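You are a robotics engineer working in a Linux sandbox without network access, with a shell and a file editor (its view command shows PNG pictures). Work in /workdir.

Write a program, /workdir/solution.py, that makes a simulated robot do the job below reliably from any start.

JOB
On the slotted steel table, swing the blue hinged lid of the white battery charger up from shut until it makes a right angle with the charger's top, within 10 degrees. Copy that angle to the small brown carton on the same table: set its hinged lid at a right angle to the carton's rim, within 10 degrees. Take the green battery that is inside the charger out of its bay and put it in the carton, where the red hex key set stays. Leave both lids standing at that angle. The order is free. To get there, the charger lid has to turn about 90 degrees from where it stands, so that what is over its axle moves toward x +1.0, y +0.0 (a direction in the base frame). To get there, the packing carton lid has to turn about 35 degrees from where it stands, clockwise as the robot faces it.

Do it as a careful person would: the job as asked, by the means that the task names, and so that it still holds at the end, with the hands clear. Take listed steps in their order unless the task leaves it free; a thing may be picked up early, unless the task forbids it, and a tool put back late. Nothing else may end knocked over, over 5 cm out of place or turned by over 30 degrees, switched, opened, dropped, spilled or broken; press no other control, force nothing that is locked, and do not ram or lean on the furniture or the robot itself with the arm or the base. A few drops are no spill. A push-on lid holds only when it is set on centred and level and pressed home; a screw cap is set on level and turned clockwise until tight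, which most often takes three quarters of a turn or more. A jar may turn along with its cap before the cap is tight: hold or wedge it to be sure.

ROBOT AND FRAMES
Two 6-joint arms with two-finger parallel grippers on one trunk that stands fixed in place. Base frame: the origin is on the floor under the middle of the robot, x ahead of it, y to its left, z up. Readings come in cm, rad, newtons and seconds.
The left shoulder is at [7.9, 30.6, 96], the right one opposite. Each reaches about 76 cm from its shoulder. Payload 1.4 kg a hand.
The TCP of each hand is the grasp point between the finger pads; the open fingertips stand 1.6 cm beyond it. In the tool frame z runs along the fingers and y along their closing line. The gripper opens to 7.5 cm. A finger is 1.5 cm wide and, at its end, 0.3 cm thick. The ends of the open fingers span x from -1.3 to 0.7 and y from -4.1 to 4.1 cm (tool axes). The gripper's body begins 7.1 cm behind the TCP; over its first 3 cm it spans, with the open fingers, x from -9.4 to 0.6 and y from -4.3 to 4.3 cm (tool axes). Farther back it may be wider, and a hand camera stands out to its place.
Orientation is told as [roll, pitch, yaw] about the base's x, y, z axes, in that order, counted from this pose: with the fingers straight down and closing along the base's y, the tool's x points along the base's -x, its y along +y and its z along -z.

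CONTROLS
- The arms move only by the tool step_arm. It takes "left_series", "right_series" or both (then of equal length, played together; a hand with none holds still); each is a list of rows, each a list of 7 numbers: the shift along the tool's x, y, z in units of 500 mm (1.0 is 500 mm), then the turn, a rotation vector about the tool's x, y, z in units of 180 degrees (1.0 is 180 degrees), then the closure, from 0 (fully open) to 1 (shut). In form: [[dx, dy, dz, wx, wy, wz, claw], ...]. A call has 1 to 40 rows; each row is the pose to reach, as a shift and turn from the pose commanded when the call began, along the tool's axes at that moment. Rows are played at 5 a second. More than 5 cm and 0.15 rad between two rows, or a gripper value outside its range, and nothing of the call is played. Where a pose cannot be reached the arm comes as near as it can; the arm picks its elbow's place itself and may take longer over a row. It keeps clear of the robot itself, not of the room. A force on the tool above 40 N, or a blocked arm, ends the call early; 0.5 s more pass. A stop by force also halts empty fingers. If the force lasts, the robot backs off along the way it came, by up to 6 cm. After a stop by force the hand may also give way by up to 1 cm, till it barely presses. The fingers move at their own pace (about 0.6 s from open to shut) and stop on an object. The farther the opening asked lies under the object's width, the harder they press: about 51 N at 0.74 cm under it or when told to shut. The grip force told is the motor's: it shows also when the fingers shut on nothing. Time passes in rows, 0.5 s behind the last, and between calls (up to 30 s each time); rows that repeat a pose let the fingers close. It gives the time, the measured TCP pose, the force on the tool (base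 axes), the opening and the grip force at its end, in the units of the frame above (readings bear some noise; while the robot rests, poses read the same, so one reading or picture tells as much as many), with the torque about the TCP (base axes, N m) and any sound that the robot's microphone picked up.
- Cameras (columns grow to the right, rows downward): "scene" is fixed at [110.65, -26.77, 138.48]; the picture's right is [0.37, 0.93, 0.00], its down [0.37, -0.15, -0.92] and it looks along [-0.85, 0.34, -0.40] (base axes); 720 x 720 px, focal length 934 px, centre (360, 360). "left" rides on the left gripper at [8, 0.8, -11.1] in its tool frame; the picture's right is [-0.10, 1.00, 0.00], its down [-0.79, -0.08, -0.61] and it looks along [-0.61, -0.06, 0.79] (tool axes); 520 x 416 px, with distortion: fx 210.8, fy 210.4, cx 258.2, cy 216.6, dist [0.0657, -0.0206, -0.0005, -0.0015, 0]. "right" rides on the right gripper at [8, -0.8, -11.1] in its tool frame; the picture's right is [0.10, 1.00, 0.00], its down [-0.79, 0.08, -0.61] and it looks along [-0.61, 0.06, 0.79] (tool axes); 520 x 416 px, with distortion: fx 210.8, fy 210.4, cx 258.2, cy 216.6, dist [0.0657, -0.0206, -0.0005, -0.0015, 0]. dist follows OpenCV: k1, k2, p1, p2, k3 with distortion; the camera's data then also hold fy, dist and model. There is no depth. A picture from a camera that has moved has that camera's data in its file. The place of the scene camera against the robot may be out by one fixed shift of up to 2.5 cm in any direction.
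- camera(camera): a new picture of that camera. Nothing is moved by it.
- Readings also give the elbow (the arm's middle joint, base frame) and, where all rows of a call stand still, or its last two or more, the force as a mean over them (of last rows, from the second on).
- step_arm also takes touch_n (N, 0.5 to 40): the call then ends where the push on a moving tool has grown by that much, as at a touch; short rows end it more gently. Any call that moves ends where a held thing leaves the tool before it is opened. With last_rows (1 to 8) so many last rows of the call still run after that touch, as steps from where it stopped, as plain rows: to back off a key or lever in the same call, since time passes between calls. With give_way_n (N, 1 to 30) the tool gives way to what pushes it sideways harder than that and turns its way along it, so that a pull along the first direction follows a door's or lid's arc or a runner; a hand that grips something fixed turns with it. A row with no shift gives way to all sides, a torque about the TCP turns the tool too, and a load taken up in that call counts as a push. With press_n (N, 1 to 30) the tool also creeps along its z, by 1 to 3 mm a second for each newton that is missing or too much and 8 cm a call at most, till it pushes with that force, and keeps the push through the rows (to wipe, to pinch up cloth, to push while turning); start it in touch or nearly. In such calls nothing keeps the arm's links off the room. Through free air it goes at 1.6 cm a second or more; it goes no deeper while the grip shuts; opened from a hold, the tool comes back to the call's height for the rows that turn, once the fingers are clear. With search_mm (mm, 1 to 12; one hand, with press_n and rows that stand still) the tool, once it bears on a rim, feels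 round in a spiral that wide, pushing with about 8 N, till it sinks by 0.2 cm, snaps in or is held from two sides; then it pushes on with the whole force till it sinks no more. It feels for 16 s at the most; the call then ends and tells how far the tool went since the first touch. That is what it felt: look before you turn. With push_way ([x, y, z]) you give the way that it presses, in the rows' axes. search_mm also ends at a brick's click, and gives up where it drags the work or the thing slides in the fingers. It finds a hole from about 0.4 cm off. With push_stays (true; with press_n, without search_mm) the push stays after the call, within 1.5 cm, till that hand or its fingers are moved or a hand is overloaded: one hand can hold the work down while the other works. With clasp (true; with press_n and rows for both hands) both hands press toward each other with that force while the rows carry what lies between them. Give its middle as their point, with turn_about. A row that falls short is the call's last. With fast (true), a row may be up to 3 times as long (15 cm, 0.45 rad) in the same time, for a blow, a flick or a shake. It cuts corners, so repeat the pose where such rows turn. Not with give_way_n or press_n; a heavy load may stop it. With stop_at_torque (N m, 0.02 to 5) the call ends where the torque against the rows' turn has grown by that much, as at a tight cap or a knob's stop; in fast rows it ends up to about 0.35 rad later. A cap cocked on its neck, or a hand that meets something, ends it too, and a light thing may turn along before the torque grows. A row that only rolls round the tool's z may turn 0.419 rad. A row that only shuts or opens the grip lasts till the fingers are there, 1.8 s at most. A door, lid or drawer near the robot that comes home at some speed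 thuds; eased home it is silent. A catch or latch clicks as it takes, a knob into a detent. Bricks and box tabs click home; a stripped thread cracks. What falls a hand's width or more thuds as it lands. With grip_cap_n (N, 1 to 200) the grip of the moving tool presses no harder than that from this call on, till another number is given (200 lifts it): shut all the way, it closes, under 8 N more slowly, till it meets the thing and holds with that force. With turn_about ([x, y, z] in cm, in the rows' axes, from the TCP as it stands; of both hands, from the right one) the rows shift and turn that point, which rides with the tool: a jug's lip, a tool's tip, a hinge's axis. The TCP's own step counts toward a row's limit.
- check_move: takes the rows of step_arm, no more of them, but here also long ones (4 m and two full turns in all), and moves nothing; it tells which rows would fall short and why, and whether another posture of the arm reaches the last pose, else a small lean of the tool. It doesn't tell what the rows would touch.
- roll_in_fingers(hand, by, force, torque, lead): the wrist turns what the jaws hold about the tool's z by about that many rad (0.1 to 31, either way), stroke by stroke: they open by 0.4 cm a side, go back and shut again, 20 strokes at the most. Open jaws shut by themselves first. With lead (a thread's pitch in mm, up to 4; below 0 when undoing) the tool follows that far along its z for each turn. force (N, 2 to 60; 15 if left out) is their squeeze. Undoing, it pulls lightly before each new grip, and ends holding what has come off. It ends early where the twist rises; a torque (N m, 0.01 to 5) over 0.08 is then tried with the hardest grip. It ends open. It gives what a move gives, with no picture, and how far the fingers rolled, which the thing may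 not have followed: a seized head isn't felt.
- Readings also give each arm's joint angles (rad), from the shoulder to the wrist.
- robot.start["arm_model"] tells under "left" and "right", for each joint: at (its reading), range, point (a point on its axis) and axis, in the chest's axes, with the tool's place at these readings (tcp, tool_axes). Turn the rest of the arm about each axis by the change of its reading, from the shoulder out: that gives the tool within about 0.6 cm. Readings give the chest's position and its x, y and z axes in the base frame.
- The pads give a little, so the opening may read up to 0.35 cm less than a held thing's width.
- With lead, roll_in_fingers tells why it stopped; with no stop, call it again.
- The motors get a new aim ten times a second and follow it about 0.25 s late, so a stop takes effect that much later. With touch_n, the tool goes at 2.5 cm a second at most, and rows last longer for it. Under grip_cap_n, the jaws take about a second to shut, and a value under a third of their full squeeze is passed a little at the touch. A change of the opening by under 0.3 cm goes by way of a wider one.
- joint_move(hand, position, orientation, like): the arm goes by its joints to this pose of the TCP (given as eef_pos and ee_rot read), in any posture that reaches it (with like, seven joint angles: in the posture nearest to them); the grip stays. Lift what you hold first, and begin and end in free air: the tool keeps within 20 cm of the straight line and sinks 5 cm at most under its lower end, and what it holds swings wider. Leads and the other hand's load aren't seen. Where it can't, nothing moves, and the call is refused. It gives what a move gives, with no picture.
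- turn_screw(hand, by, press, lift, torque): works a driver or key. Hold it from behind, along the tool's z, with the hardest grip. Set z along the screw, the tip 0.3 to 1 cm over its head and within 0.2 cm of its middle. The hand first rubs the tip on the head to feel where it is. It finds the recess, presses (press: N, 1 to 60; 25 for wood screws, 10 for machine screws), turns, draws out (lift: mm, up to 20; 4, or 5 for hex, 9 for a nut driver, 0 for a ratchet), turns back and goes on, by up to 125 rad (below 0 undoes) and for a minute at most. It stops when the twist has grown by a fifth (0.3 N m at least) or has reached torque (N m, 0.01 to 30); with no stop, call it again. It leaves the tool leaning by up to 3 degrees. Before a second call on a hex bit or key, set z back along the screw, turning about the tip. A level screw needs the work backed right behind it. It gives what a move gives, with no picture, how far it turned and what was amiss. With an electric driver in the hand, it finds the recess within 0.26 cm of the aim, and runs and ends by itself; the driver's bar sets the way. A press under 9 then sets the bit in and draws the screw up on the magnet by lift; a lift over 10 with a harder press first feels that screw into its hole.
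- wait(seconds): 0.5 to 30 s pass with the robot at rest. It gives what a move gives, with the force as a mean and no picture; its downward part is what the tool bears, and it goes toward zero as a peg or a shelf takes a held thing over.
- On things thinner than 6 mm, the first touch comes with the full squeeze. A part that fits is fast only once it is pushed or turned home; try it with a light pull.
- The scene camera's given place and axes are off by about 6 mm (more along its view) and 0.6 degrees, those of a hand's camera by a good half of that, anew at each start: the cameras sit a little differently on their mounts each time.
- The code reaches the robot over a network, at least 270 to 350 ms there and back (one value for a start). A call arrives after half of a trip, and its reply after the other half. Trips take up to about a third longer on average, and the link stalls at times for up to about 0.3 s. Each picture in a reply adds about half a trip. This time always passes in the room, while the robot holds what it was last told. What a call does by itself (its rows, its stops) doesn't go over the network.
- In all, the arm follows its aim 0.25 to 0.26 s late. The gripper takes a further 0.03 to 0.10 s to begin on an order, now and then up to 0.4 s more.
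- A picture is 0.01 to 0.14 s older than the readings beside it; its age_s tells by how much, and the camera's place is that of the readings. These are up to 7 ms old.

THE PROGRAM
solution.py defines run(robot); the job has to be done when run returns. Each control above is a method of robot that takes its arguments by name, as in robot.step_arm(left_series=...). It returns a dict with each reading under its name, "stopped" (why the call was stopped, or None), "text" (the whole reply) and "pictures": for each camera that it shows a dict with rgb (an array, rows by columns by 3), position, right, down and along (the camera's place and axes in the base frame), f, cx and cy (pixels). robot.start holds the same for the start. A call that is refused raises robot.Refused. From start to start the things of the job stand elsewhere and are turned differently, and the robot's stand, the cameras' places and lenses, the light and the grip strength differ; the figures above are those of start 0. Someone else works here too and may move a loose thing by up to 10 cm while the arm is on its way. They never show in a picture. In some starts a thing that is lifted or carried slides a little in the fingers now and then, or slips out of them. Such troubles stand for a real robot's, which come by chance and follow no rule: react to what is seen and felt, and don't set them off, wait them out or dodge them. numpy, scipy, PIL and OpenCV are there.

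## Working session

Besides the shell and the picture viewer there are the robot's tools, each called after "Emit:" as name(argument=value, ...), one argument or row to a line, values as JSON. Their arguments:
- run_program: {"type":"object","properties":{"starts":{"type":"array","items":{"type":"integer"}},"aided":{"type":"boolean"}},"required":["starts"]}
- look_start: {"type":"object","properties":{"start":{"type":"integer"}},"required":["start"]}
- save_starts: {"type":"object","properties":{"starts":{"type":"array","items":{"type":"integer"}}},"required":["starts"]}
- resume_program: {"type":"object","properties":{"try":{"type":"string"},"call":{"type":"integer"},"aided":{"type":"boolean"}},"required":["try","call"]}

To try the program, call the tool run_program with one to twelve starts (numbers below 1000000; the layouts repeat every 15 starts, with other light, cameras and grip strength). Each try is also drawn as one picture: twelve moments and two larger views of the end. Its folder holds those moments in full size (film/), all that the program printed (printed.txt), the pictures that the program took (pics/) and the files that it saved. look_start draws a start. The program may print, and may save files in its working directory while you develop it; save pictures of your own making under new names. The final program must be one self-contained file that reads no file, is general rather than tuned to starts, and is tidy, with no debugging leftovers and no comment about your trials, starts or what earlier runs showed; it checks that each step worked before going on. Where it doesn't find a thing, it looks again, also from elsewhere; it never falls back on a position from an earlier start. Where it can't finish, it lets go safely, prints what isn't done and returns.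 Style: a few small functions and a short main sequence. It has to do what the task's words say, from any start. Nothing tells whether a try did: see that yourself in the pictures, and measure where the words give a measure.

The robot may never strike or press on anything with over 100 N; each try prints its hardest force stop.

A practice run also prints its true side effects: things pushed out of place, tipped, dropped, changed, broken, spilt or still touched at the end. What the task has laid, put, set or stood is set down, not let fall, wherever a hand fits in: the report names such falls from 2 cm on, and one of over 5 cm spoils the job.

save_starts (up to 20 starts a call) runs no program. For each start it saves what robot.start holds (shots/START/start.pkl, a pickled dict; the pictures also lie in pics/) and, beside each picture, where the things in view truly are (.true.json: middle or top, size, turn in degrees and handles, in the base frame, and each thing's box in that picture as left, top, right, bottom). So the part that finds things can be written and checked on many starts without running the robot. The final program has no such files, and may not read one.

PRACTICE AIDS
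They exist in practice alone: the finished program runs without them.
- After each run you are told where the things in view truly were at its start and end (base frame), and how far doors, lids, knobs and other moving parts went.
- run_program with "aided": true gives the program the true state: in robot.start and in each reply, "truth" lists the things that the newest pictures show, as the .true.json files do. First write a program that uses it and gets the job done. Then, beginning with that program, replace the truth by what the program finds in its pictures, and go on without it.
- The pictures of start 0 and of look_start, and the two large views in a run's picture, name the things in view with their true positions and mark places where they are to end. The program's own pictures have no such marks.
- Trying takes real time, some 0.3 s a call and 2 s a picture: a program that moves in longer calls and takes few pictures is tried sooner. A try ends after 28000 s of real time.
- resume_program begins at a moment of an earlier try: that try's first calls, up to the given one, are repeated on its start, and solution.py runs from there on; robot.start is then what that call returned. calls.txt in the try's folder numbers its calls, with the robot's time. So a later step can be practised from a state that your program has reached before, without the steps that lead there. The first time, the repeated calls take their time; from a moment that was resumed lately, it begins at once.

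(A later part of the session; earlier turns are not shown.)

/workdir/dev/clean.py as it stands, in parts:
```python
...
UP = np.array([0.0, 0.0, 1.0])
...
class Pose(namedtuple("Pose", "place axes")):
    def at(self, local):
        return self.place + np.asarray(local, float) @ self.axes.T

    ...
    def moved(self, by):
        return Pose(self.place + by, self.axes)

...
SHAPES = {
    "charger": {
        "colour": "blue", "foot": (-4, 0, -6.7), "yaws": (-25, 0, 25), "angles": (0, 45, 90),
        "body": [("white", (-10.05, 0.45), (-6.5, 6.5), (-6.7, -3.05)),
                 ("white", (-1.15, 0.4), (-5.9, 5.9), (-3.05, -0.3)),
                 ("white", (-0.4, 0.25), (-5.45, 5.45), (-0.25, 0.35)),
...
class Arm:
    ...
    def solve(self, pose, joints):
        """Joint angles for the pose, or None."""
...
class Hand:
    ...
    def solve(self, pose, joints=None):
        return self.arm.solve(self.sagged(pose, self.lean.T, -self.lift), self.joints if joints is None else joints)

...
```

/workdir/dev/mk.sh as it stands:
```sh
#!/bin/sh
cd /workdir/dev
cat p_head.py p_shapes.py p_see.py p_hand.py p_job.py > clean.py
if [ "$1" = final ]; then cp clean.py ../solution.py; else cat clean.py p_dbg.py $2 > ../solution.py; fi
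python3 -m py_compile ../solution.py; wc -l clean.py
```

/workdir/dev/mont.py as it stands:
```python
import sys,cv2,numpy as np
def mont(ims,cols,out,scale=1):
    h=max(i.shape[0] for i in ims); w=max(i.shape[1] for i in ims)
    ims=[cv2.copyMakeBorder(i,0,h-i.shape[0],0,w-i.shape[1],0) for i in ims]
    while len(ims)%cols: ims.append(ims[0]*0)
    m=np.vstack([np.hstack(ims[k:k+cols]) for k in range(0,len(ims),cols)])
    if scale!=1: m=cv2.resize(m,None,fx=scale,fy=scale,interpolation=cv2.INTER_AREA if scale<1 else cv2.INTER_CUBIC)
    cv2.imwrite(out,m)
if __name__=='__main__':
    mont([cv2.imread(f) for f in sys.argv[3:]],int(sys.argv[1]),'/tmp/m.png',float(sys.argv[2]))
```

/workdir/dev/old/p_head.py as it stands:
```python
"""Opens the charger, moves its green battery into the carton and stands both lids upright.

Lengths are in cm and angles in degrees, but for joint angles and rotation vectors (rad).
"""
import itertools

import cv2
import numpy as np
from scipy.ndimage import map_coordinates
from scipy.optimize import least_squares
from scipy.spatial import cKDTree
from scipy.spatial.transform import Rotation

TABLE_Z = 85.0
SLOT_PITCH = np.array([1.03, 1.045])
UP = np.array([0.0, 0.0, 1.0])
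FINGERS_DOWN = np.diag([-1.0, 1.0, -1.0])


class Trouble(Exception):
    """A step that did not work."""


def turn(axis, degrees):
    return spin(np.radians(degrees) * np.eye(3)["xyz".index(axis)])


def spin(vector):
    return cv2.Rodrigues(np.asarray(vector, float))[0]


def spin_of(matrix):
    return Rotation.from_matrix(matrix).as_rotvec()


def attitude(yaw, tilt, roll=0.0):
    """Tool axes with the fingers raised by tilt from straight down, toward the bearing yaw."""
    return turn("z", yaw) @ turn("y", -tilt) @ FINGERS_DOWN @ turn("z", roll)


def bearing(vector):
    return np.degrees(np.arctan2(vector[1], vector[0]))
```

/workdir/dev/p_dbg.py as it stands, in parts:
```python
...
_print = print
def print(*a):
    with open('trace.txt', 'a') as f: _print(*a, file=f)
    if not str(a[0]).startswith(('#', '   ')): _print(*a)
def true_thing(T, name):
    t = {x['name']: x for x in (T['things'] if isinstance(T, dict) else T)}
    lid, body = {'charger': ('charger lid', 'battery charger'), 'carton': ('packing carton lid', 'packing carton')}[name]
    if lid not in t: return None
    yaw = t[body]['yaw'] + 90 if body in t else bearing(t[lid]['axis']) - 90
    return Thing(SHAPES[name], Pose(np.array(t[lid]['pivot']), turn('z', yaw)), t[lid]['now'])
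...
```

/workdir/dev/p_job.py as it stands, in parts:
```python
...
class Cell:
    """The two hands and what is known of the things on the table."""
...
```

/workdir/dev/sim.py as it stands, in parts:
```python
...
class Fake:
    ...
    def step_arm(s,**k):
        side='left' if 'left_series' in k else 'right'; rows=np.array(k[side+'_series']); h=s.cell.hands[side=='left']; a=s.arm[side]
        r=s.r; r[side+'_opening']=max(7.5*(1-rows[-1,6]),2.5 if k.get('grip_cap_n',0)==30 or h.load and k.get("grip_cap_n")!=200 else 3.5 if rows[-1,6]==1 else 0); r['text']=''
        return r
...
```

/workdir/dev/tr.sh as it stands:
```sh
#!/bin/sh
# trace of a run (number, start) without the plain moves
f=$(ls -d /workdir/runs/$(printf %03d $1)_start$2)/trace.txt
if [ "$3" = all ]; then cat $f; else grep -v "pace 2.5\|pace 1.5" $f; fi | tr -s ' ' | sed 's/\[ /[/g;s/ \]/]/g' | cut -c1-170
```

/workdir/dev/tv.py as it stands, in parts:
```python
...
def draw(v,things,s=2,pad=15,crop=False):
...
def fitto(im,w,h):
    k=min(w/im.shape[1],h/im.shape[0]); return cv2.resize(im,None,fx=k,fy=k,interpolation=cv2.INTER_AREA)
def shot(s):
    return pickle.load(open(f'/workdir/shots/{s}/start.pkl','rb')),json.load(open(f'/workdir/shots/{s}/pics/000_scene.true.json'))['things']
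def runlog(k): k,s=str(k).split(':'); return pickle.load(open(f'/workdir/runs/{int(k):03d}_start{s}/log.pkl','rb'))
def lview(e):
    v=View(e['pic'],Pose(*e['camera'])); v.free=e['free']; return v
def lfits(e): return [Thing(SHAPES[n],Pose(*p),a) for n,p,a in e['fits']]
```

```bash
cd /workdir/dev; ./tr.sh 11 116 all | sed -n '/chose left/,$p' | sed 's/ keys.*//' | cut -c1-150| head -50; echo;  ./tr.sh 11 107 | sed 's/ keys.*//' | head -44 | cut -c1-150
```

```text
 chose left ((-7.5, 9.3, 0), -62, 68, 0.6, 7.5, 1.0, 10)
#37 grip left (7.5,) -> 7.54 0.1
#38 t=105.1 move left pace 2.5 to [48.48 22.75 101.31] err [0.02 -0.01 0.28] F [-5.2, 0.3, -2.7] open 7.54
#39 t=105.1 look left at [48.85 22.49 102.01] lean [-0.43 -1.48 -0.68] sag [0.35 -0.25 0.43]
#39 left carton [56.81 3.85 91.09] yaw 7.5 angle 125.4 merit 110 | true [56.4 4.3 91.1] yaw 8.0 angle 125.0
#40 t=109.0 move left pace 2.5 to [57.49 18.37 99.99] err [0.19 0.02 0.04] F [-6.7, -0.6, -2.9] open 7.54
#41 t=109.0 look left at [57.87 18.47 100.07] lean [-0.27 -1.86 -0.4] sag [0.39 -0.12 0.46]
#41 left carton [57.06 3.52 90.98] yaw 7.6 angle 124.6 merit 99 | true [56.4 4.3 91.1] yaw 8.0 angle 125.0
#42 t=113.2 move left pace 1.0 to [59.46 14.15 97.42] err [0.15 -0.05 0.1] F [7.0, -0.1, 1.6] open 7.54
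#43 t=114.5 move left pace 1.0 to [59.46 14.15 97.42] err [-0.18 -0.13 -0.37] F [5.7, 0.9, 0.6] open 7.54
#44 t=115.7 move left pace 1.0 to [59.46 14.15 97.42] err [-0.1 0.17 -0.35] F [1.7, 0.2, 0.1] open 7.54
#45 grip left (1.0, 2) -> 1.86 2.5
 !! stopped in row 7 (left hand): the held thing left the tool; the commanded pose is now the measured one []
stand_lid: the left hand stopped short (stopped in row 7 (left hand): the held thing left the tool; the commanded pose is now the measured one)
#47 grip left (3.4299999999999997,) -> 3.4 0.2
#48 t=128.6 move left pace 1.0 to [56.57 17.12 99.86] err [0.17 -0.09 -0.27] F [4.6, 0.0, 0.3] open 3.4
#49 grip left (7.5,) -> 7.52 0.0
#50 scene charger [59.31 -21.84 91.76] yaw -0.7 angle 90.2 merit 71 | true [59.9 -22. 91.7] yaw -1.0 angle 90.7
#50 scene carton [56.61 4.29 91.31] yaw 6.9 angle 107.6 merit 191 | true [56.7 4.1 91.1] yaw 6.0 angle 109.0
 chose left ((-7.5, 9.3, 0), -62, 68, 0.6, 7.5, 1.0, 5)
#51 grip left (7.5,) -> 7.52 0.1
#52 t=141.3 move left pace 2.5 to [52.04 18.54 101.3] err [-0.08 0.08 0.06] F [3.9, 0.2, 1.4] open 7.52
#53 t=141.3 look left at [51.74 18.46 101.26] lean [-0.58 -1.46 -0.77] sag [0.34 -0.31 0.38]
#53 left carton [57.15 3.57 91.06] yaw 6.6 angle 108.7 merit 103 | true [56.7 4.1 91.1] yaw 6.0 angle 109.0
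#54 t=145.3 move left pace 2.5 to [55.64 17.8 100.6] err [0.27 0.1 0.11] F [1.0, -0.7, 1.9] open 7.52
#55 t=145.3 look left at [55.87 17.92 100.76] lean [-0.28 -1.7 -1.12] sag [0.1 -0.25 0.52]
#55 left carton [57.24 3.54 91.07] yaw 6.5 angle 108.7 merit 88 | true [56.7 4.1 91.1] yaw 6.0 angle 109.0
#56 t=149.5 move left pace 1.0 to [57.99 13.91 98.34] err [0.08 -0.06 0.18] F [-6.1, 1.5, -1.1] open 7.52
#57 t=150.7 move left pace 1.0 to [57.99 13.91 98.34] err [0.17 -0.09 -0.03] F [-1.8, 1.6, 0.0] open 7.52
#58 t=152.0 move left pace 1.0 to [57.99 13.91 98.34] err [0.06 0.12 0.03] F [4.9, -0.1, 0.8] open 7.52
#59 grip left (1.0, 2) -> 1.52 2.4
 !! stopped in row 9 (left hand): the held thing left the tool; the commanded pose is now the measured one []
stand_lid: the left hand stopped short (stopped in row 9 (left hand): the held thing left the tool; the commanded pose is now the measured one)
#61 grip left (3.0300000000000002,) -> 3.02 0.0
#62 t=165.5 move left pace 1.0 to [54.55 16.89 100.29] err [0.09 -0.06 -0.19] F [7.4, 1.5, -0.1] open 3.02
#63 grip left (7.5,) -> 7.49 0.0
#64 scene charger [59.27 -21.86 91.73] yaw -0.7 angle 90.0 merit 72 | true [59.9 -22. 91.7] yaw -1.0 angle 90.7
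#64 scene carton [58.95 4.24 91.29] yaw 20.7 angle 96.1 merit 181 | true [59.1 4.1 91.1] yaw 21.0 angle 97.0
 chose left ((-7.5, 9.3, 0), -75, 73, 0.6, 7.5, 1.0, 10)
#65 grip left (7.5,) -> 7.49 0.0
#66 t=178.5 move left pace 2.5 to [49.18 21.92 101.22] err [0.09 -0.1 0.23] F [0.7, -1.1, -1.3] open 7.49
#67 t=178.5 look left at [49.29 21.76 101.4] lean [-0.5 -1.69 -1.02] sag [0.37 -0.32 0.42]
#67 left carton [59.7 3.65 91.05] yaw 20.8 angle 96.8 merit 116 | true [59.1 4.1 91.1] yaw 21.0 angle 97.0
#68 t=182.8 move left pace 2.5 to [53.9 17.41 100.04] err [0.1 0.08 -0.2] F [1.0, 0.1, 2.0] open 7.49
#69 t=182.8 look left at [54. 17.5 99.84] lean [-0.5 -1.69 -1.02] sag [0.04 -0.32 0.57]
#69 left carton [59.59 3.11 91.24] yaw 20.6 angle 97.1 merit 110 | true [59.1 4.1 91.1] yaw 21.0 angle 97.0
#70 t=186.9 move left pace 1.0 to [56.56 13.02 98.64] err [0.09 0.04 0.03] F [-3.8, 1.5, -0.9] open 7.49
#71 grip left (1.0, 2) -> 0.96 0.1
#72 t=196.1 move left pace 0.6 to [55.47 12.61 98.67] err [0.14 0.21 0.03] F [4.8, -0.2, -0.5] open 0.96
#73 grip left (7.5,) -> 7.48 0.1

#1 scene charger NOT SEEN
#2 t=None look right at [37.93 -30.34 88.4] lean [-0.06 4.33 0.04] sag [-1.8 -0.03 0.08]
#2 right charger NOT SEEN
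#3 t=None look left at [36.89 41.57 88.37] lean [1.17 2.26 -1.63] sag [-0.94 0.62 -0.02]
#3 left charger NOT SEEN
stand_lid: the charger is not to be seen
#5 grip right (7.5,) -> 7.5 0.0
#7 grip left (7.5,) -> 7.5 0.0
#8 scene charger [61.26 -17.72 91.71] yaw 0.7 angle -0.9 merit 42 | true [60. -17. 91.7] yaw 0.0 angle 0.1
#8 scene carton [51. 24.25 91.21] yaw 94.3 angle 124.2 merit 120 | true [50. 24.7 91.1] yaw 94.0 angle 125.0
 chose right ((-7.45, 0, 0.15), 0, 46, 0.17777777777777778, 6.0, 0.0, 10)
#9 grip right (6.0,) -> 5.99 0.1
#11 t=26.5 look right at [50.33 -18.75 101.93] lean [-2.1 4.44 -0.66] sag [-1.47 -0.87 -1.51]
#11 right charger [58.2 -16.99 91.61] yaw -0.0 angle 0.2 merit 83 | true [60. -17. 91.7] yaw 0.0 angle 0.1
#13 t=30.1 look right at [47.59 -17.17 101.78] lean [-2.37 4.16 -0.54] sag [-1.37 -0.93 -1.59]
#13 right charger [58.3 -17.04 91.64] yaw 0.0 angle -0.6 merit 68 | true [60. -17. 91.7] yaw 0.0 angle 0.1
#15 t=33.9 look right at [45.23 -17.22 94.21] lean [-2.74 4.23 -0.72] sag [-1.05 -0.93 -1.96]
#15 right charger [58.19 -17.04 91.5] yaw 0.1 angle 0.7 merit 53 | true [60. -17. 91.7] yaw 0.0 angle 0.1
#16 t=37.6 move right pace 1.0 to [49.7 -17.04 91.89] err [-0.03 0.1 -0.04] F [-3.8, -1.0, 0.0] open 5.99
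#17 grip right (0.0, 2) -> 3.63 6.0
#18 t=47.0 move right pace 0.6 to [58.03 -17.03 99.36] err [-0.25 -0.29 0.38] F [-0.4, 0.0, 0.4] open 3.58
#19 grip right (6.0,) -> 5.99 0.0
#22 t=53.5 look right at [47.39 -16.84 102.03] lean [-2.36 4.04 -0.55] sag [-1.33 -0.93 -1.65]
#22 right charger [58.16 -16.96 91.66] yaw -0.1 angle 85.0 merit 49 | true [59.9 -17. 91.7] yaw 0.0 angle 85.4
#24 t=56.9 look right at [52.8 -16.85 103.08] lean [-2.29 4.46 -0.47] sag [-1.48 -0.89 -1.46]
#24 right charger [57.92 -17.23 91.74] yaw -0.2 angle 86.1 merit 49 | true [59.9 -17. 91.7] yaw 0.0 angle 85.4
#25 t=61.0 move right pace 1.0 to [56.6 -17.22 99.62] err [0.15 0.04 0.16] F [-5.7, -1.7, -1.5] open 5.99
#26 t=62.2 move right pace 1.0 to [56.6 -17.22 99.62] err [0.27 0.08 0.36] F [5.8, 2.1, 2.1] open 5.99
#27 t=63.4 move right pace 1.0 to [56.6 -17.22 99.62] err [-0.04 0.04 0.29] F [3.6, 1.8, 1.6] open 5.99
#28 grip right (0.0, 2) -> 3.59 6.2
#29 t=69.9 move right pace 0.6 to [57.33 -17.22 99.63] err [-0.6 0.07 0.15] F [-6.3, -2.7, -0.1] open 3.58
#30 grip right (6.0,) -> 6.0 0.0
#33 t=76.4 look right at [47.31 -17.24 102.17] lean [-2.4 4.2 -0.64] sag [-1.37 -0.96 -1.74]
#33 right charger [58.17 -16.96 91.66] yaw -0.3 angle 83.9 merit 51 | true [59.9 -17. 91.7] yaw 0.0 angle 84.4
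#35 t=79.9 look right at [52.6 -17.08 102.88] lean [-2.09 4.26 -0.36] sag [-1.41 -0.79 -1.55]
#35 right charger [58.02 -17.12 91.68] yaw -0.3 angle 84.6 merit 51 | true [59.9 -17. 91.7] yaw 0.0 angle 84.4
#36 t=83.9 move right pace 1.0 to [56.51 -17.12 99.54] err [0.11 0.12 0.2] F [-4.7, -0.3, 0.2] open 6.0
#37 t=85.1 move right pace 1.0 to [56.51 -17.12 99.54] err [0.15 0.01 0.14] F [-1.5, -0.8, 1.9] open 6.0
#38 t=86.4 move right pace 1.0 to [56.51 -17.12 99.54] err [0.1 0.12 0.26] F [4.7, 1.7, 3.2] open 6.0
#39 grip right (0.0, 2) -> 3.58 6.6
#40 t=93.4 move right pace 0.6 to [57.44 -17.13 99.57] err [-0.5 -0.12 0.19] F [-4.0, -0.9, 1.1] open 3.58
#41 grip right (6.0,) -> 6.0 0.0
stand_lid: the charger's lid does not stay upright
#43 grip right (7.5,) -> 7.48 0.1
```

```bash
cd /workdir/dev; ./tr.sh 11 105 all | sed -n '/grip right (0, 30)/,$p' | sed 's/ keys.*//' | grep -v "scene charger" | cut -c1-150| head -48; echo;  ./tr.sh 11 111 | sed 's/ keys.*//' | grep -v " look " | head -28 | cut -c1-150; python3 - <<'EOF'
from tv import *
ims=[]
for run,n in (('11:107',1),('11:107',8)):
    e=[e for e in runlog(run) if e['n']==n][0]; ims.append(fitto(draw(lview(e),lfits(e)),720,720))
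mont(ims,2,'/tmp/m.png')
EOF
```

```text
#23 grip right (0, 30) -> 2.5 29.8
#24 t=59.4 move right pace 0.7 to [54.84 -14.17 93.58] err [-0.23 -0.24 -0.34] F [-0.3, -0.2, -3.7] open 2.5
#25 t=61.1 move right pace 1.5 to [51.58 -14.09 95.9] err [-0.12 0.06 -0.31] F [3.8, 1.8, -0.4] open 2.5
#26 scene carton [44.56 19.2 91.24] yaw 119.6 angle 124.5 merit 163 | true [45.1 19.3 91.1] yaw 120.0 angle 125.0
 chose right (0, -15, (-7, 8, -5.8))
#27 t=75.7 move right pace 2.5 to [40.47 8.65 97.4] err [-0.14 -0.3 -0.31] F [-2.3, -4.3, -1.5] open 2.5
#28 t=75.7 look right at [40.49 8.05 96.95] lean [-1.37 0.98 -1.3] sag [-0.11 -0.76 -0.76]
#28 right carton [44.83 19.26 91.14] yaw 119.6 angle 124.9 merit 148 | true [45.1 19.3 91.1] yaw 120.0 angle 125.0
#29 t=80.2 move right pace 1.0 to [40.72 8.72 90.11] err [-0.16 0.03 0.37] F [0.4, -0.8, 2.8] open 2.5
#30 t=82.3 move right pace 0.3 to [40.72 8.72 89.16] err [0.24 0.53 0.84] F [-0.3, 0.1, 4.2] open 2.5
 !! None ["right hand out of reach, approached as far as the arm can: row 1 (row 1: the arm can't take that pose from this posture; short by 0.0 cm an
stow_battery: the right hand stopped short (out of reach)
#32 grip right (6.27,) -> 6.32 0.1
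#33 t=88.4 move right pace 1.0 to [38.19 7.55 92.35] err [-0.23 -0.28 -1.57] F [2.9, 3.0, -0.1] open 6.32
#34 grip right (7.5,) -> 7.48 0.1
#35 t=94.5 move left pace 2.5 to [32. 36.02 103.] err [-0.17 0.21 0.25] F [-0.8, 1.0, -1.1] open 7.47
#36 grip left (7.5,) -> 7.47 0.1
#37 t=96.8 look right at [38.08 7.27 90.86] lean [-1.37 0.98 -1.3] sag [-0.06 -0.74 -0.8]
#37 right battery NOT SEEN | true [([40.1, 8.3, 87.8], -64.0, 0), ([74.5, 14.9, 87.9], -65.0, 0)]
#38 scene carton [42.87 17.39 91.23] yaw 117.1 angle 124.5 merit 137 | true [43.4 17.4 91.1] yaw 117.0 angle 125.0
#38 scene battery [41.58 9.8 88.58] standing charger [58.96 -17.41 91.73] 93.8 | true [([40.1, 8.3, 87.8], -64.0, 0), ([74.5, 14.9, 87.9], -65.0, 0)]
#39 t=107.1 move right pace 2.5 to [32. -35.98 103.] err [-0.57 -0.5 -2.16] F [-1.5, 1.6, -3.2] open 7.48
#40 grip right (7.5,) -> 7.48 0.0
#41 scene carton [42.81 17.4 91.22] yaw 116.8 angle 124.5 merit 140 | true [43.4 17.4 91.1] yaw 117.0 angle 125.0
 chose right ((-7.5, 9.3, 0), -75, 73, 0.6, 7.5, 1.0, 10)
#42 grip right (7.5,) -> 7.48 0.0
#43 t=122.5 move right pace 2.5 to [26.29 5.83 101.2] err [-0.6 -0.19 -1.99] F [-0.7, -4.1, -1.1] open 7.48
#44 t=122.5 look right at [25.79 5.56 99.55] lean [-1.57 0.68 -1.37] sag [0.01 -0.79 -0.39]
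#44 right carton [43.24 17.58 91.19] yaw 116.7 angle 124.5 merit 109 | true [43.4 17.4 91.1] yaw 117.0 angle 125.0
#45 t=126.9 move right pace 2.5 to [28.41 13.85 99.26] err [-0.13 -0.84 -3.2] F [-0.2, -3.0, -0.1] open 7.48
#46 t=126.9 look right at [28.28 13.01 96.06] lean [-1.57 0.68 -1.37] sag [0.1 -0.78 -0.48]
#46 right carton [43.23 17.54 91.25] yaw 116.6 angle 123.9 merit 144 | true [43.4 17.4 91.1] yaw 117.0 angle 125.0
#47 t=130.6 move right pace 2.5 to [28.43 13.76 99.35] err [0.13 -0.47 -1.46] F [0.4, 0.5, -2.1] open 7.48
#48 t=130.6 look right at [28.55 13.3 97.89] lean [-1.57 0.68 -1.37] sag [0.11 -0.77 -0.5]
#48 right carton [43.77 17.71 91.27] yaw 116.4 angle 124.2 merit 124 | true [43.4 17.4 91.1] yaw 117.0 angle 125.0
#49 t=134.4 move right pace 1.0 to [32.78 16.65 97.54] err [-0.89 -0.15 -1.73] F [-1.8, -6.3, 0.9] open 7.48
#50 t=135.8 move right pace 1.0 to [32.78 16.65 97.54] err [-0.55 -0.39 -0.59] F [0.7, 3.1, -1.2] open 7.48
#51 t=137.2 move right pace 1.0 to [32.78 16.65 97.54] err [-0.22 -0.35 -1.12] F [-0.9, -1.0, 2.1] open 7.48
#52 grip right (1.0, 2) -> 1.56 3.1
 !! stopped in row 6 (right hand): the held thing left the tool; the commanded pose is now the measured one []
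stand_lid: the right hand stopped short (stopped in row 6 (right hand): the held thing left the tool; the commanded pose is now the measured one)
#54 grip right (3.35,) -> 3.33 0.0
#55 t=149.9 move right pace 1.0 to [29.89 13.32 98.34] err [0.2 0.1 -0.01] F [2.0, 3.2, -1.1] open 3.33
#56 grip right (7.5,) -> 7.52 0.0
#57 scene carton [42.23 18.44 91.18] yaw 116.3 angle 108.3 merit 147 | true [42.9 18.5 91.1] yaw 116.0 angle 108.6
 chose right ((-7.5, 9.3, 0), -75, 73, 0.6, 7.5, 1.0, 5)
#58 grip right (7.5,) -> 7.52 0.0
#59 t=162.8 move right pace 2.5 to [29.36 10.33 101.17] err [0.03 0.2 0.2] F [-2.6, -3.4, -1.2] open 7.52

#1 scene charger [59.77 -21.72 91.67] yaw 0.0 angle 0.3 merit 55 | true [60. -22. 91.7] yaw 0.0 angle 0.1
#1 scene carton [54.46 8.52 91.21] yaw 24.0 angle 124.7 merit 149 | true [54.7 8.1 91.1] yaw 24.0 angle 125.0
 chose right ((-7.45, 0, 0.15), 0, 46, 0.17777777777777778, 6.0, 0.0, 10)
#2 grip right (6.0,) -> 6.0 0.1
#4 right charger [60.43 -22.47 91.68] yaw 0.0 angle -0.6 merit 70 | true [60. -22. 91.7] yaw 0.0 angle 0.1
#6 right charger [60.43 -22.42 91.35] yaw -0.0 angle 2.1 merit 56 | true [60. -22. 91.7] yaw 0.0 angle 0.1
#7 t=20.4 move right pace 1.0 to [51.95 -22.42 91.93] err [-0.05 0. 0.03] F [-4.9, 0.5, 0.7] open 6.0
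#8 grip right (0.0, 2) -> 3.57 5.3
#9 t=29.9 move right pace 0.6 to [60.26 -22.41 99.21] err [0.19 -0.33 0.6] F [-7.3, -1.4, -0.2] open 3.6
#10 grip right (6.0,) -> 5.97 0.0
#13 right charger [60.41 -22.43 91.77] yaw -0.0 angle 96.4 merit 52 | true [60.1 -22. 91.7] yaw 0.0 angle 97.1
#15 right charger [60.33 -22.73 91.74] yaw -0.1 angle 97.1 merit 52 | true [60.1 -22. 91.7] yaw 0.0 angle 97.1
#16 t=44.2 move right pace 1.0 to [60.45 -22.74 99.57] err [0.24 0.09 0.38] F [-5.8, -0.8, -1.0] open 5.97
#17 t=45.4 move right pace 1.0 to [60.45 -22.74 99.57] err [0.27 0.08 0.19] F [1.2, 1.1, 3.3] open 5.97
#18 t=46.6 move right pace 1.0 to [60.45 -22.74 99.57] err [0.27 0.09 0.24] F [2.2, 0.7, 0.6] open 5.97
#19 grip right (0.0, 2) -> 3.6 4.5
#20 t=53.7 move right pace 0.6 to [59.28 -22.73 99.63] err [0.38 0.13 0.24] F [6.3, 0.9, 1.9] open 3.6
#21 grip right (6.0,) -> 5.99 0.1
#24 right charger [60.44 -22.43 91.74] yaw -0.1 angle 80.5 merit 49 | true [60.1 -22. 91.7] yaw 0.0 angle 81.1
#26 right charger [60.31 -22.7 91.74] yaw -0.2 angle 81.6 merit 47 | true [60.1 -22. 91.7] yaw 0.0 angle 81.1
#27 t=67.6 move right pace 1.0 to [58.39 -22.7 99.54] err [0.15 -0.07 0.55] F [-0.5, 1.3, 0.5] open 5.99
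#28 t=68.8 move right pace 1.0 to [58.39 -22.7 99.54] err [0.22 -0.05 0.44] F [2.6, 0.1, 3.9] open 5.99
#29 t=70.0 move right pace 1.0 to [58.39 -22.7 99.54] err [0.39 -0.04 0.35] F [-0.4, 1.6, 4.1] open 5.99
#30 grip right (0.0, 2) -> 3.68 1.1
#31 t=79.9 move right pace 0.6 to [59.74 -22.71 99.63] err [-0.01 -0.15 0.34] F [-5.5, 0.5, -0.5] open 3.61
#32 grip right (6.0,) -> 6.01 0.1
stand_lid: the charger's lid does not stay upright
#34 grip right (7.5,) -> 7.48 0.1
```

View /tmp/m.png

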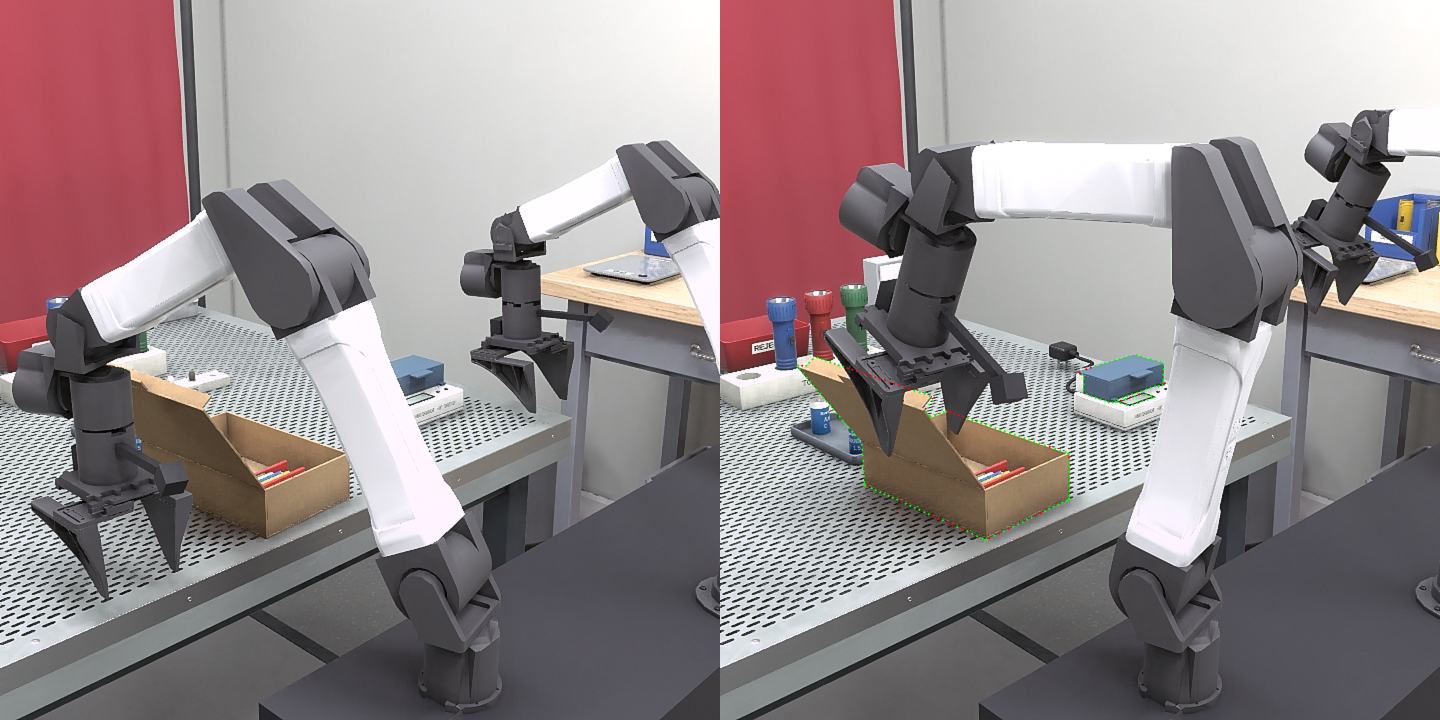

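```bash
cd /workdir; grep -h "!!" runs/011_start105/trace.txt | head -3; sed -n 28,34p runs/011_start105/calls.txt | cut -c1-400; grep -rh "out of reach" runs/00[1-8]*/printed.txt runs/00[1-8]*/trace.txt 2>/dev/null | head -5 | cut -c1-600; cd dev; python3 - <<'EOF'
from sim import *
st,T=shot(0); f=Fake(st); f.out=[]; f.minx=99; f.true={n:true_thing(T,n) for n in SHAPES}
c=Cell(f); h=c.hands[0]
e=[e for e in runlog('11:105') if e['n']==28][0]; p=Pose(*e['pose']).moved(-8*UP)
q=h.solve(p); print(p.place,q,h.arm.low,h.arm.high, p.at(h.WRIST))
EOF
```

```text
   !! None ["right hand out of reach, approached as far as the arm can: row 1 (row 1: the arm can't take that pose from this posture; short by 0.0 cm and 0.052 rad)"]
   !! stopped in row 6 (right hand): the held thing left the tool; the commanded pose is now the measured one []
   !! stopped in row 4 (right hand): the held thing left the tool; the commanded pose is now the measured one []
28 76.1 s camera
29 80.2 s step_arm
30 82.3 s step_arm
31 84.0 s step_arm
32 86.5 s step_arm
33 88.4 s step_arm
34 91.3 s step_arm
right hand out of reach, approached as far as the arm can: row 5 (row 5: joint 4 at its end (1 is at the shoulder); short by 1.4 cm and 0.0 rad)
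dict_keys(['stopped', 'text', 't', 'left_eef_pos', 'left_ee_rot', 'left_ft_force', 'left_torque', 'left_opening', 'left_gripper_force', 'left_joint angles', 'left_elbow', 'right_eef_pos', 'right_ee_rot', 'right_ft_force', 'right_torque', 'right_opening', 'right_gripper_force', 'right_joint angles', 'right_elbow', 'right hand out of reach, approached as far as the arm can', "right joints allow a turn about the tool's z of", 'chest position', 'chest axes', 'truth', 'pictures'])
[40.49  8.05 88.95] [ 0.93  0.46  1.87 -0.08  1.92  0.24] [-2.53 -1.49  0.43 -1.49  0.33 -2.01] [2.97 2.01 3.   1.49 3.06 2.01] [ 25.53   0.33 106.59]
```

Emit:
save_starts(
  starts=[200,201,202,203,204,205,206,207,208,209,210,211,212,213,214,215,216,217,218,219],
)

```text
shots/200: start.pkl, pics/000_scene.true.json, pics/000_right.true.json, pics/000_left.true.json
shots/201: start.pkl, pics/000_scene.true.json, pics/000_right.true.json, pics/000_left.true.json
shots/202: start.pkl, pics/000_scene.true.json, pics/000_right.true.json, pics/000_left.true.json
shots/203: start.pkl, pics/000_scene.true.json, pics/000_right.true.json, pics/000_left.true.json
shots/204: start.pkl, pics/000_scene.true.json, pics/000_right.true.json, pics/000_left.true.json
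shots/205: start.pkl, pics/000_scene.true.json, pics/000_right.true.json, pics/000_left.true.json
shots/206: start.pkl, pics/000_scene.true.json, pics/000_right.true.json, pics/000_left.true.json
shots/207: start.pkl, pics/000_scene.true.json, pics/000_right.true.json, pics/000_left.true.json
shots/208: start.pkl, pics/000_scene.true.json, pics/000_right.true.json, pics/000_left.true.json
shots/209: start.pkl, pics/000_scene.true.json, pics/000_right.true.json, pics/000_left.true.json
shots/210: start.pkl, pics/000_scene.true.json, pics/000_right.true.json, pics/000_left.true.json
shots/211: start.pkl, pics/000_scene.true.json, pics/000_right.true.json, pics/000_left.true.json
shots/212: start.pkl, pics/000_scene.true.json, pics/000_right.true.json, pics/000_left.true.json
shots/213: start.pkl, pics/000_scene.true.json, pics/000_right.true.json, pics/000_left.true.json
shots/214: start.pkl, pics/000_scene.true.json, pics/000_right.true.json, pics/000_left.true.json
shots/215: start.pkl, pics/000_scene.true.json, pics/000_right.true.json, pics/000_left.true.json
shots/216: start.pkl, pics/000_scene.true.json, pics/000_right.true.json, pics/000_left.true.json
shots/217: start.pkl, pics/000_scene.true.json, pics/000_right.true.json, pics/000_left.true.json
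shots/218: start.pkl, pics/000_scene.true.json, pics/000_right.true.json, pics/000_left.true.json
shots/219: start.pkl, pics/000_scene.true.json, pics/000_right.true.json, pics/000_left.true.json
```

```bash
cd /workdir/dev; cat > x2.py <<'EOF'
def run(robot):
    def show(tag, r): _print(tag, r['right_eef_pos'], r['right_ee_rot'], r['stopped'], [l[:200] for l in r['text'].split('\n') if 'reach' in l or 'command' in l])
    def rows(v, n): return [[*(np.array(v) * k / n / 50), 0, 0, 0, 0] for k in list(range(1, n + 1)) + [n]]
    show('up', robot.step_arm(right_series=rows((0, 0, -16), 5)))
    show('out 30', robot.step_arm(right_series=rows((-30, 0, 0), 10)))
    show('still', robot.step_arm(right_series=rows((0, 0, 0), 2)))
    r = robot.step_arm(right_series=rows((30, 0, 0), 10)); show('back 30', r)
    t = r['t']
    j = robot.joint_move(hand='right', position=r['right_eef_pos'], orientation=r['right_ee_rot'], like=r['right_joint angles']); show('joint_move', j); _print(j['t'] - t)
    show('still', robot.step_arm(right_series=rows((0, 0, 0), 2)))
EOF
./mk.sh dev x2.py
```

```text
895 clean.py
```

Emit:
run_program(
  starts=[0],
  aided=true,
)

```text
start 0: the program ran to its end; ended at 9 s after 6 calls; force stops 0; side effects: none; picture: runs/013_start0/film.png
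truly, at the start (base frame, cm): charger lid middle [56.0, -17.0, 91.2], turned to 0.1 degrees (shut 0.0, open 105.0); packing carton lid middle [43.0, 23.1, 97.6], turned to 125.0 degrees (shut 0.0, open 125.0); packing carton middle [48.6, 13.2, 88.0], turned 30.0 degrees; battery charger middle [55.2, -17.0, 88.2], turned -90.0 degrees; hex key set middle [45.6, 11.5, 86.7], turned -60.0 degrees; alkaline battery middle [69.3, 20.8, 87.9], turned -140.0 degrees; alkaline battery middle [69.3, 15.1, 87.9], turned -115.0 degrees; battery tray middle [74.5, 18.0, 85.8], turned -88.0 degrees; limit switch roller lever middle [79.3, 56.6, 87.6], turned to -0.0 degrees (shut 0.0, open 9.0); rechargeable battery middle [74.5, 14.9, 87.9], turned -65.0 degrees
truly, at the end (base frame, cm): charger lid middle [56.0, -17.0, 91.2], turned to 0.1 degrees (shut 0.0, open 105.0); packing carton lid middle [43.0, 23.1, 97.6], turned to 125.0 degrees (shut 0.0, open 125.0); packing carton middle [48.6, 13.2, 88.0], turned 30.0 degrees; hex key set middle [45.6, 11.5, 86.7], turned -60.0 degrees; alkaline battery middle [69.3, 20.8, 87.9], turned -140.0 degrees; alkaline battery middle [69.3, 15.1, 87.9], turned -115.0 degrees; battery charger middle [55.2, -17.0, 88.2], turned -90.0 degrees; battery tray middle [74.5, 18.0, 85.8], turned -88.0 degrees; limit switch roller lever middle [79.3, 56.6, 87.6], turned to -0.0 degrees (shut 0.0, open 9.0); rechargeable battery middle [74.5, 14.9, 87.9], turned -65.0 degrees
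truly, parts that move: charger lid turns from 0 (shut) to 105 (open) degrees: 0.1 at the start, 0.1 to 0.1 on the way, 0.1 at the end; packing carton lid turns from 0 (shut) to 125 (open) degrees: 125 at the start, 125 to 125 on the way, 125 at the end; limit switch roller lever turns from 0 (shut) to 9 (open) degrees: -0 at the start, -0 to -0 on the way, -0 at the end
up [39.52, -30.3, 101.12] [-0.007, -0.01, -0.002] None ['right hand out of reach, approached as far as the arm can: row 5 (row 5: joint 4 at its end (1 is at the shoulder); short by 3.2 cm and 0.0 rad)']
out 30 [39.86, -30.31, 101.12] [-0.007, -0.014, -0.002] None ['right hand out of reach, approached as far as the arm can: row 1 (row 1: joint 4 at its end (1 is at the shoulder); short by 2.6 cm and 0.0 rad)']
still [39.86, -30.31, 101.12] [-0.007, -0.016, -0.002] None []
back 30 [17.0, -30.28, 100.94] [-0.007, -0.014, -0.003] None ['right hand out of reach, approached as far as the arm can: row 8 (row 8: joint 4 at its end (1 is at the shoulder); short by 0.8 cm and 0.0 rad)']
joint_move [16.99, -30.26, 100.93] [-0.007, -0.012, -0.002] None []
1.0
still [16.99, -30.26, 100.93] [-0.007, -0.012, -0.002] None []
```

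```bash
cd /workdir/dev; ls; cat mk.sh; cat p_head.py p_shapes.py
```

```text
calib.py
chk.py
clean.py
e1.py
e2.py
e3.py
fing.py
kin.py
lay.py
lib0.py
lib1.py
mk.sh
mont.py
old
p_dbg.py
p_hand.py
p_head.py
p_job.py
p_see.py
p_shapes.py
show.py
sim.py
t1.py
t2.py
t3.py
t4.py
t5.py
t6.py
t7.py
t8.py
t9.py
tr.sh
tv.py
vis0.py
x1.py
x2.py
#!/bin/sh
cd /workdir/dev
cat p_head.py p_shapes.py p_see.py p_hand.py p_job.py > clean.py
if [ "$1" = final ]; then cp clean.py ../solution.py; else cat clean.py p_dbg.py $2 > ../solution.py; fi
python3 -m py_compile ../solution.py; wc -l clean.py
"""Opens the charger, moves its green battery into the carton and stands both lids upright.

Lengths are in cm and angles in degrees, but for joint angles and rotation vectors (rad).
"""
import itertools
from collections import namedtuple
from contextlib import suppress

import cv2
import numpy as np
from numpy.linalg import norm
from scipy.ndimage import map_coordinates
from scipy.optimize import least_squares
from scipy.spatial import cKDTree
from scipy.spatial.transform import Rotation

TABLE_Z = 85.0
SLOT_PITCH = np.array([1.03, 1.045])
UP = np.array([0.0, 0.0, 1.0])


class Trouble(Exception):
    """A step that did not work."""


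# ---------------------------------------------------------------- geometry

def spin(vector):
    return cv2.Rodrigues(np.asarray(vector, float))[0]


def spin_of(matrix):
    return Rotation.from_matrix(matrix).as_rotvec()


def turn(axis, degrees):
    return spin(np.radians(degrees) * np.eye(3)["xyz".index(axis)])


def attitude(yaw, tilt):
    """Tool axes with the fingers raised by tilt from straight down, toward the bearing yaw."""
    return turn("z", yaw) @ turn("y", 180 - tilt)


def bearing(vector):
    return np.degrees(np.arctan2(vector[1], vector[0]))


def block(xs, ys, zs):
    return np.array(list(itertools.product(xs, ys, zs)), float)


class Pose(namedtuple("Pose", "place axes")):
    def at(self, local):
        return self.place + np.asarray(local, float) @ self.axes.T

    def local(self, points):
        return (points - self.place) @ self.axes

    def moved(self, by):
        return Pose(self.place + by, self.axes)

    def back(self, by):
        return self.moved(-by * self.axes[:, 2])

    def step_to(self, other):
        return np.r_[other.place - self.place, spin_of(other.axes @ self.axes.T)]

    def distance(self, other):
        step = self.step_to(other)
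        return max(norm(step[:3]), 30 * norm(step[3:]))


def between(poses, pace):
    """Poses at most pace apart on the way from the first pose through the others."""
    for start, end in zip(poses, poses[1:]):
        step, count = start.step_to(end), int(start.distance(end) / pace) + 1
        for k in range(1, count + 1):
            yield Pose(start.place + step[:3] * k / count, spin(step[3:] * k / count) @ start.axes)


# ---------------------------------------------------------------- the things

# Blocks (colour, x, y, z) in a frame on the hinge: y runs along it and the shut lid points to -x.
SHAPES = {
    "charger": {
        "colour": "blue", "foot": (-4, 0, -6.7), "yaws": (-25, 0, 25), "angles": (0, 45, 90),
        "body": [("white", (-10.05, 0.45), (-6.5, 6.5), (-6.7, -3.05)),
                 ("white", (-1.15, 0.4), (-5.9, 5.9), (-3.05, -0.3)),
                 ("white", (-0.4, 0.25), (-5.45, 5.45), (-0.25, 0.35)),
                 ("dark", (-9.45, -7.05), (-0.5, 5.0), (-3.1, -3.0))],
        "lid": [("blue", (-6.45, -0.2), (-6, 6), (0.0, 0.35)),
                ("blue", (-6.45, -6.25), (-6, 6), (-2.88, 0.0)),
                ("blue", (-6.25, -1.17), (-6, -5.8), (-2.88, 0.0)),
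                ("blue", (-6.25, -1.17), (5.8, 6), (-2.88, 0.0)),
                ("blue", (-7.95, -6.45), (-1.75, 1.75), (0.0, 0.35)),
                ("blue", (-7.0, -6.45), (-5.7, -4.8), (-2.85, -2.45)),
                ("blue", (-7.0, -6.45), (4.8, 5.7), (-2.85, -2.45))],
    },
    "carton": {
        "colour": "brown", "foot": (-5, 0, -6.1), "yaws": range(0, 360, 24), "angles": (90, 125),
        "body": [("brown", (-14.05, -0.05), (-11, 11), (-6.1, -5.8)),
                 ("brown", (-14.05, -13.75), (-11, 11), (-6.1, -0.1)),
                 ("brown", (-0.35, -0.05), (-11, 11), (-6.1, -0.1)),
                 ("brown", (-14.05, -0.05), (-11, -10.7), (-6.1, -0.1)),
                 ("brown", (-14.05, -0.05), (10.7, 11), (-6.1, -0.1))],
        "lid": [("brown", (-14.05, 0.0), (-11, 11), (-0.1, 0.2)),
                ("brown", (-13.6, -13.4), (-10.4, 10.4), (-1.9, -0.1)),
                ("brown", (-15.6, -14.05), (-1.8, 1.8), (-0.1, 0.2))],
    },
}
BAYS = [(-4.0, 3.0, -3.0), (-4.0, -3.0, -3.0)]

# A battery in a frame at its middle: the corners of its green label and of the pale cap that hides
# some of it, and the hand's (yaw, tilt, place) on it.
RIM = np.array([(1.3 * np.cos(a), 1.3 * np.sin(a), 0) for a in np.arange(12) * np.pi / 6])
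LABEL, CAP = (np.vstack([RIM + z * UP for z in ends]) for ends in ((-2.5, 1.5), (1.5, 2.5)))
STANDING = {"body": [("green", (-1.3, 1.3), (-1.3, 1.3), (-2.5, 2.5))], "lid": [],
            "height": 2.5, "label": LABEL, "caps": [CAP],
            "grasps": [(yaw, tilt, (-0.6, 0, 1.8)) for yaw in (0, -8, 8, -25, 25, -50, 50) for tilt in (55, 35)]}
LYING = {"body": [("green", (-3, 3), (-1.3, 1.3), (-1.3, 1.3))], "lid": [],
         "height": 1.3, "label": LABEL[:, ::-1] + (0.5, 0, 0), "caps": [],
         "grasps": [(yaw, tilt, (0, 0, 0.6)) for yaw in (0, 180, 90, -90) for tilt in (15, 0, 30, 45)]}


class Thing:
    """Blocks that stand at a pose, some of them on a hinged lid."""

    CORNERS = block((0, 1), (0, 1), (0, 1))
    EDGES = np.array([(a, a | bit) for a in range(8) for bit in (1, 2, 4) if not a & bit])

    def __init__(self, shape, pose, angle=0.0):
        self.shape, self.pose, self.angle = shape, pose, angle
        self.colours = np.array([part[0] for part in shape["body"] + shape["lid"]] + ["none"])
        self.spans = np.array([part[1:] for part in shape["body"] + shape["lid"]], float)
        self.on_lid = np.arange(len(self.spans)) >= len(shape["body"])
        self.part_axes = np.where(self.on_lid[:, None, None], pose.axes @ turn("y", angle), pose.axes)

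    def shifted(self, by):
        """A copy moved by (x, y, z, rotation vector, lid angle)."""
        return Thing(self.shape, Pose(self.pose.place + by[:3], spin(by[3:6]) @ self.pose.axes), self.angle + by[6])

    def corners(self):
        local = self.spans[:, None, :, 0] + self.CORNERS * np.diff(self.spans)[:, None, :, 0]
        return self.pose.place + local @ self.part_axes.transpose(0, 2, 1)

    def coloured(self):
        return self.corners()[self.colours[:-1] == self.shape["colour"]]

    def cast(self, origin, rays):
        """The colour that each ray meets first, and how far off."""
        start, slope = (origin - self.pose.place) @ self.part_axes, rays @ self.part_axes
        cuts = (self.spans - start[..., None])[:, None] / (slope[..., None] + 1e-12)
        enter, leave = cuts.min(3).max(2), cuts.max(3).min(2)
        reach = np.where((enter < leave) & (enter > 0), enter, np.inf)
        return self.colours[np.where(np.isfinite(reach.min(0)), reach.argmin(0), -1)], reach.min(0)

    def gap(self, points):
        """The least distance of any of the points from the thing."""
        local = (points - self.pose.place) @ self.part_axes
        beyond = np.maximum(self.spans[:, None, :, 0] - local, local - self.spans[:, None, :, 1])
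        return (norm(np.maximum(beyond, 0), axis=2) + np.minimum(beyond.max(2), 0)).min()


def filled(corners):
    """Points that fill a body with eight corners."""
    shares = block(*[np.linspace(0, 1, 5)] * 3)[:, None]
    return np.where(Thing.CORNERS, shares, 1 - shares).prod(2) @ corners


def over(thing, points):
    """Which of the points lie over the thing's base."""
    local, (xs, ys, _) = thing.pose.local(points), thing.spans[0]
    return (xs[0] < local[..., 0]) & (local[..., 0] < xs[1]) & (ys[0] < local[..., 1]) & (local[..., 1] < ys[1])
```

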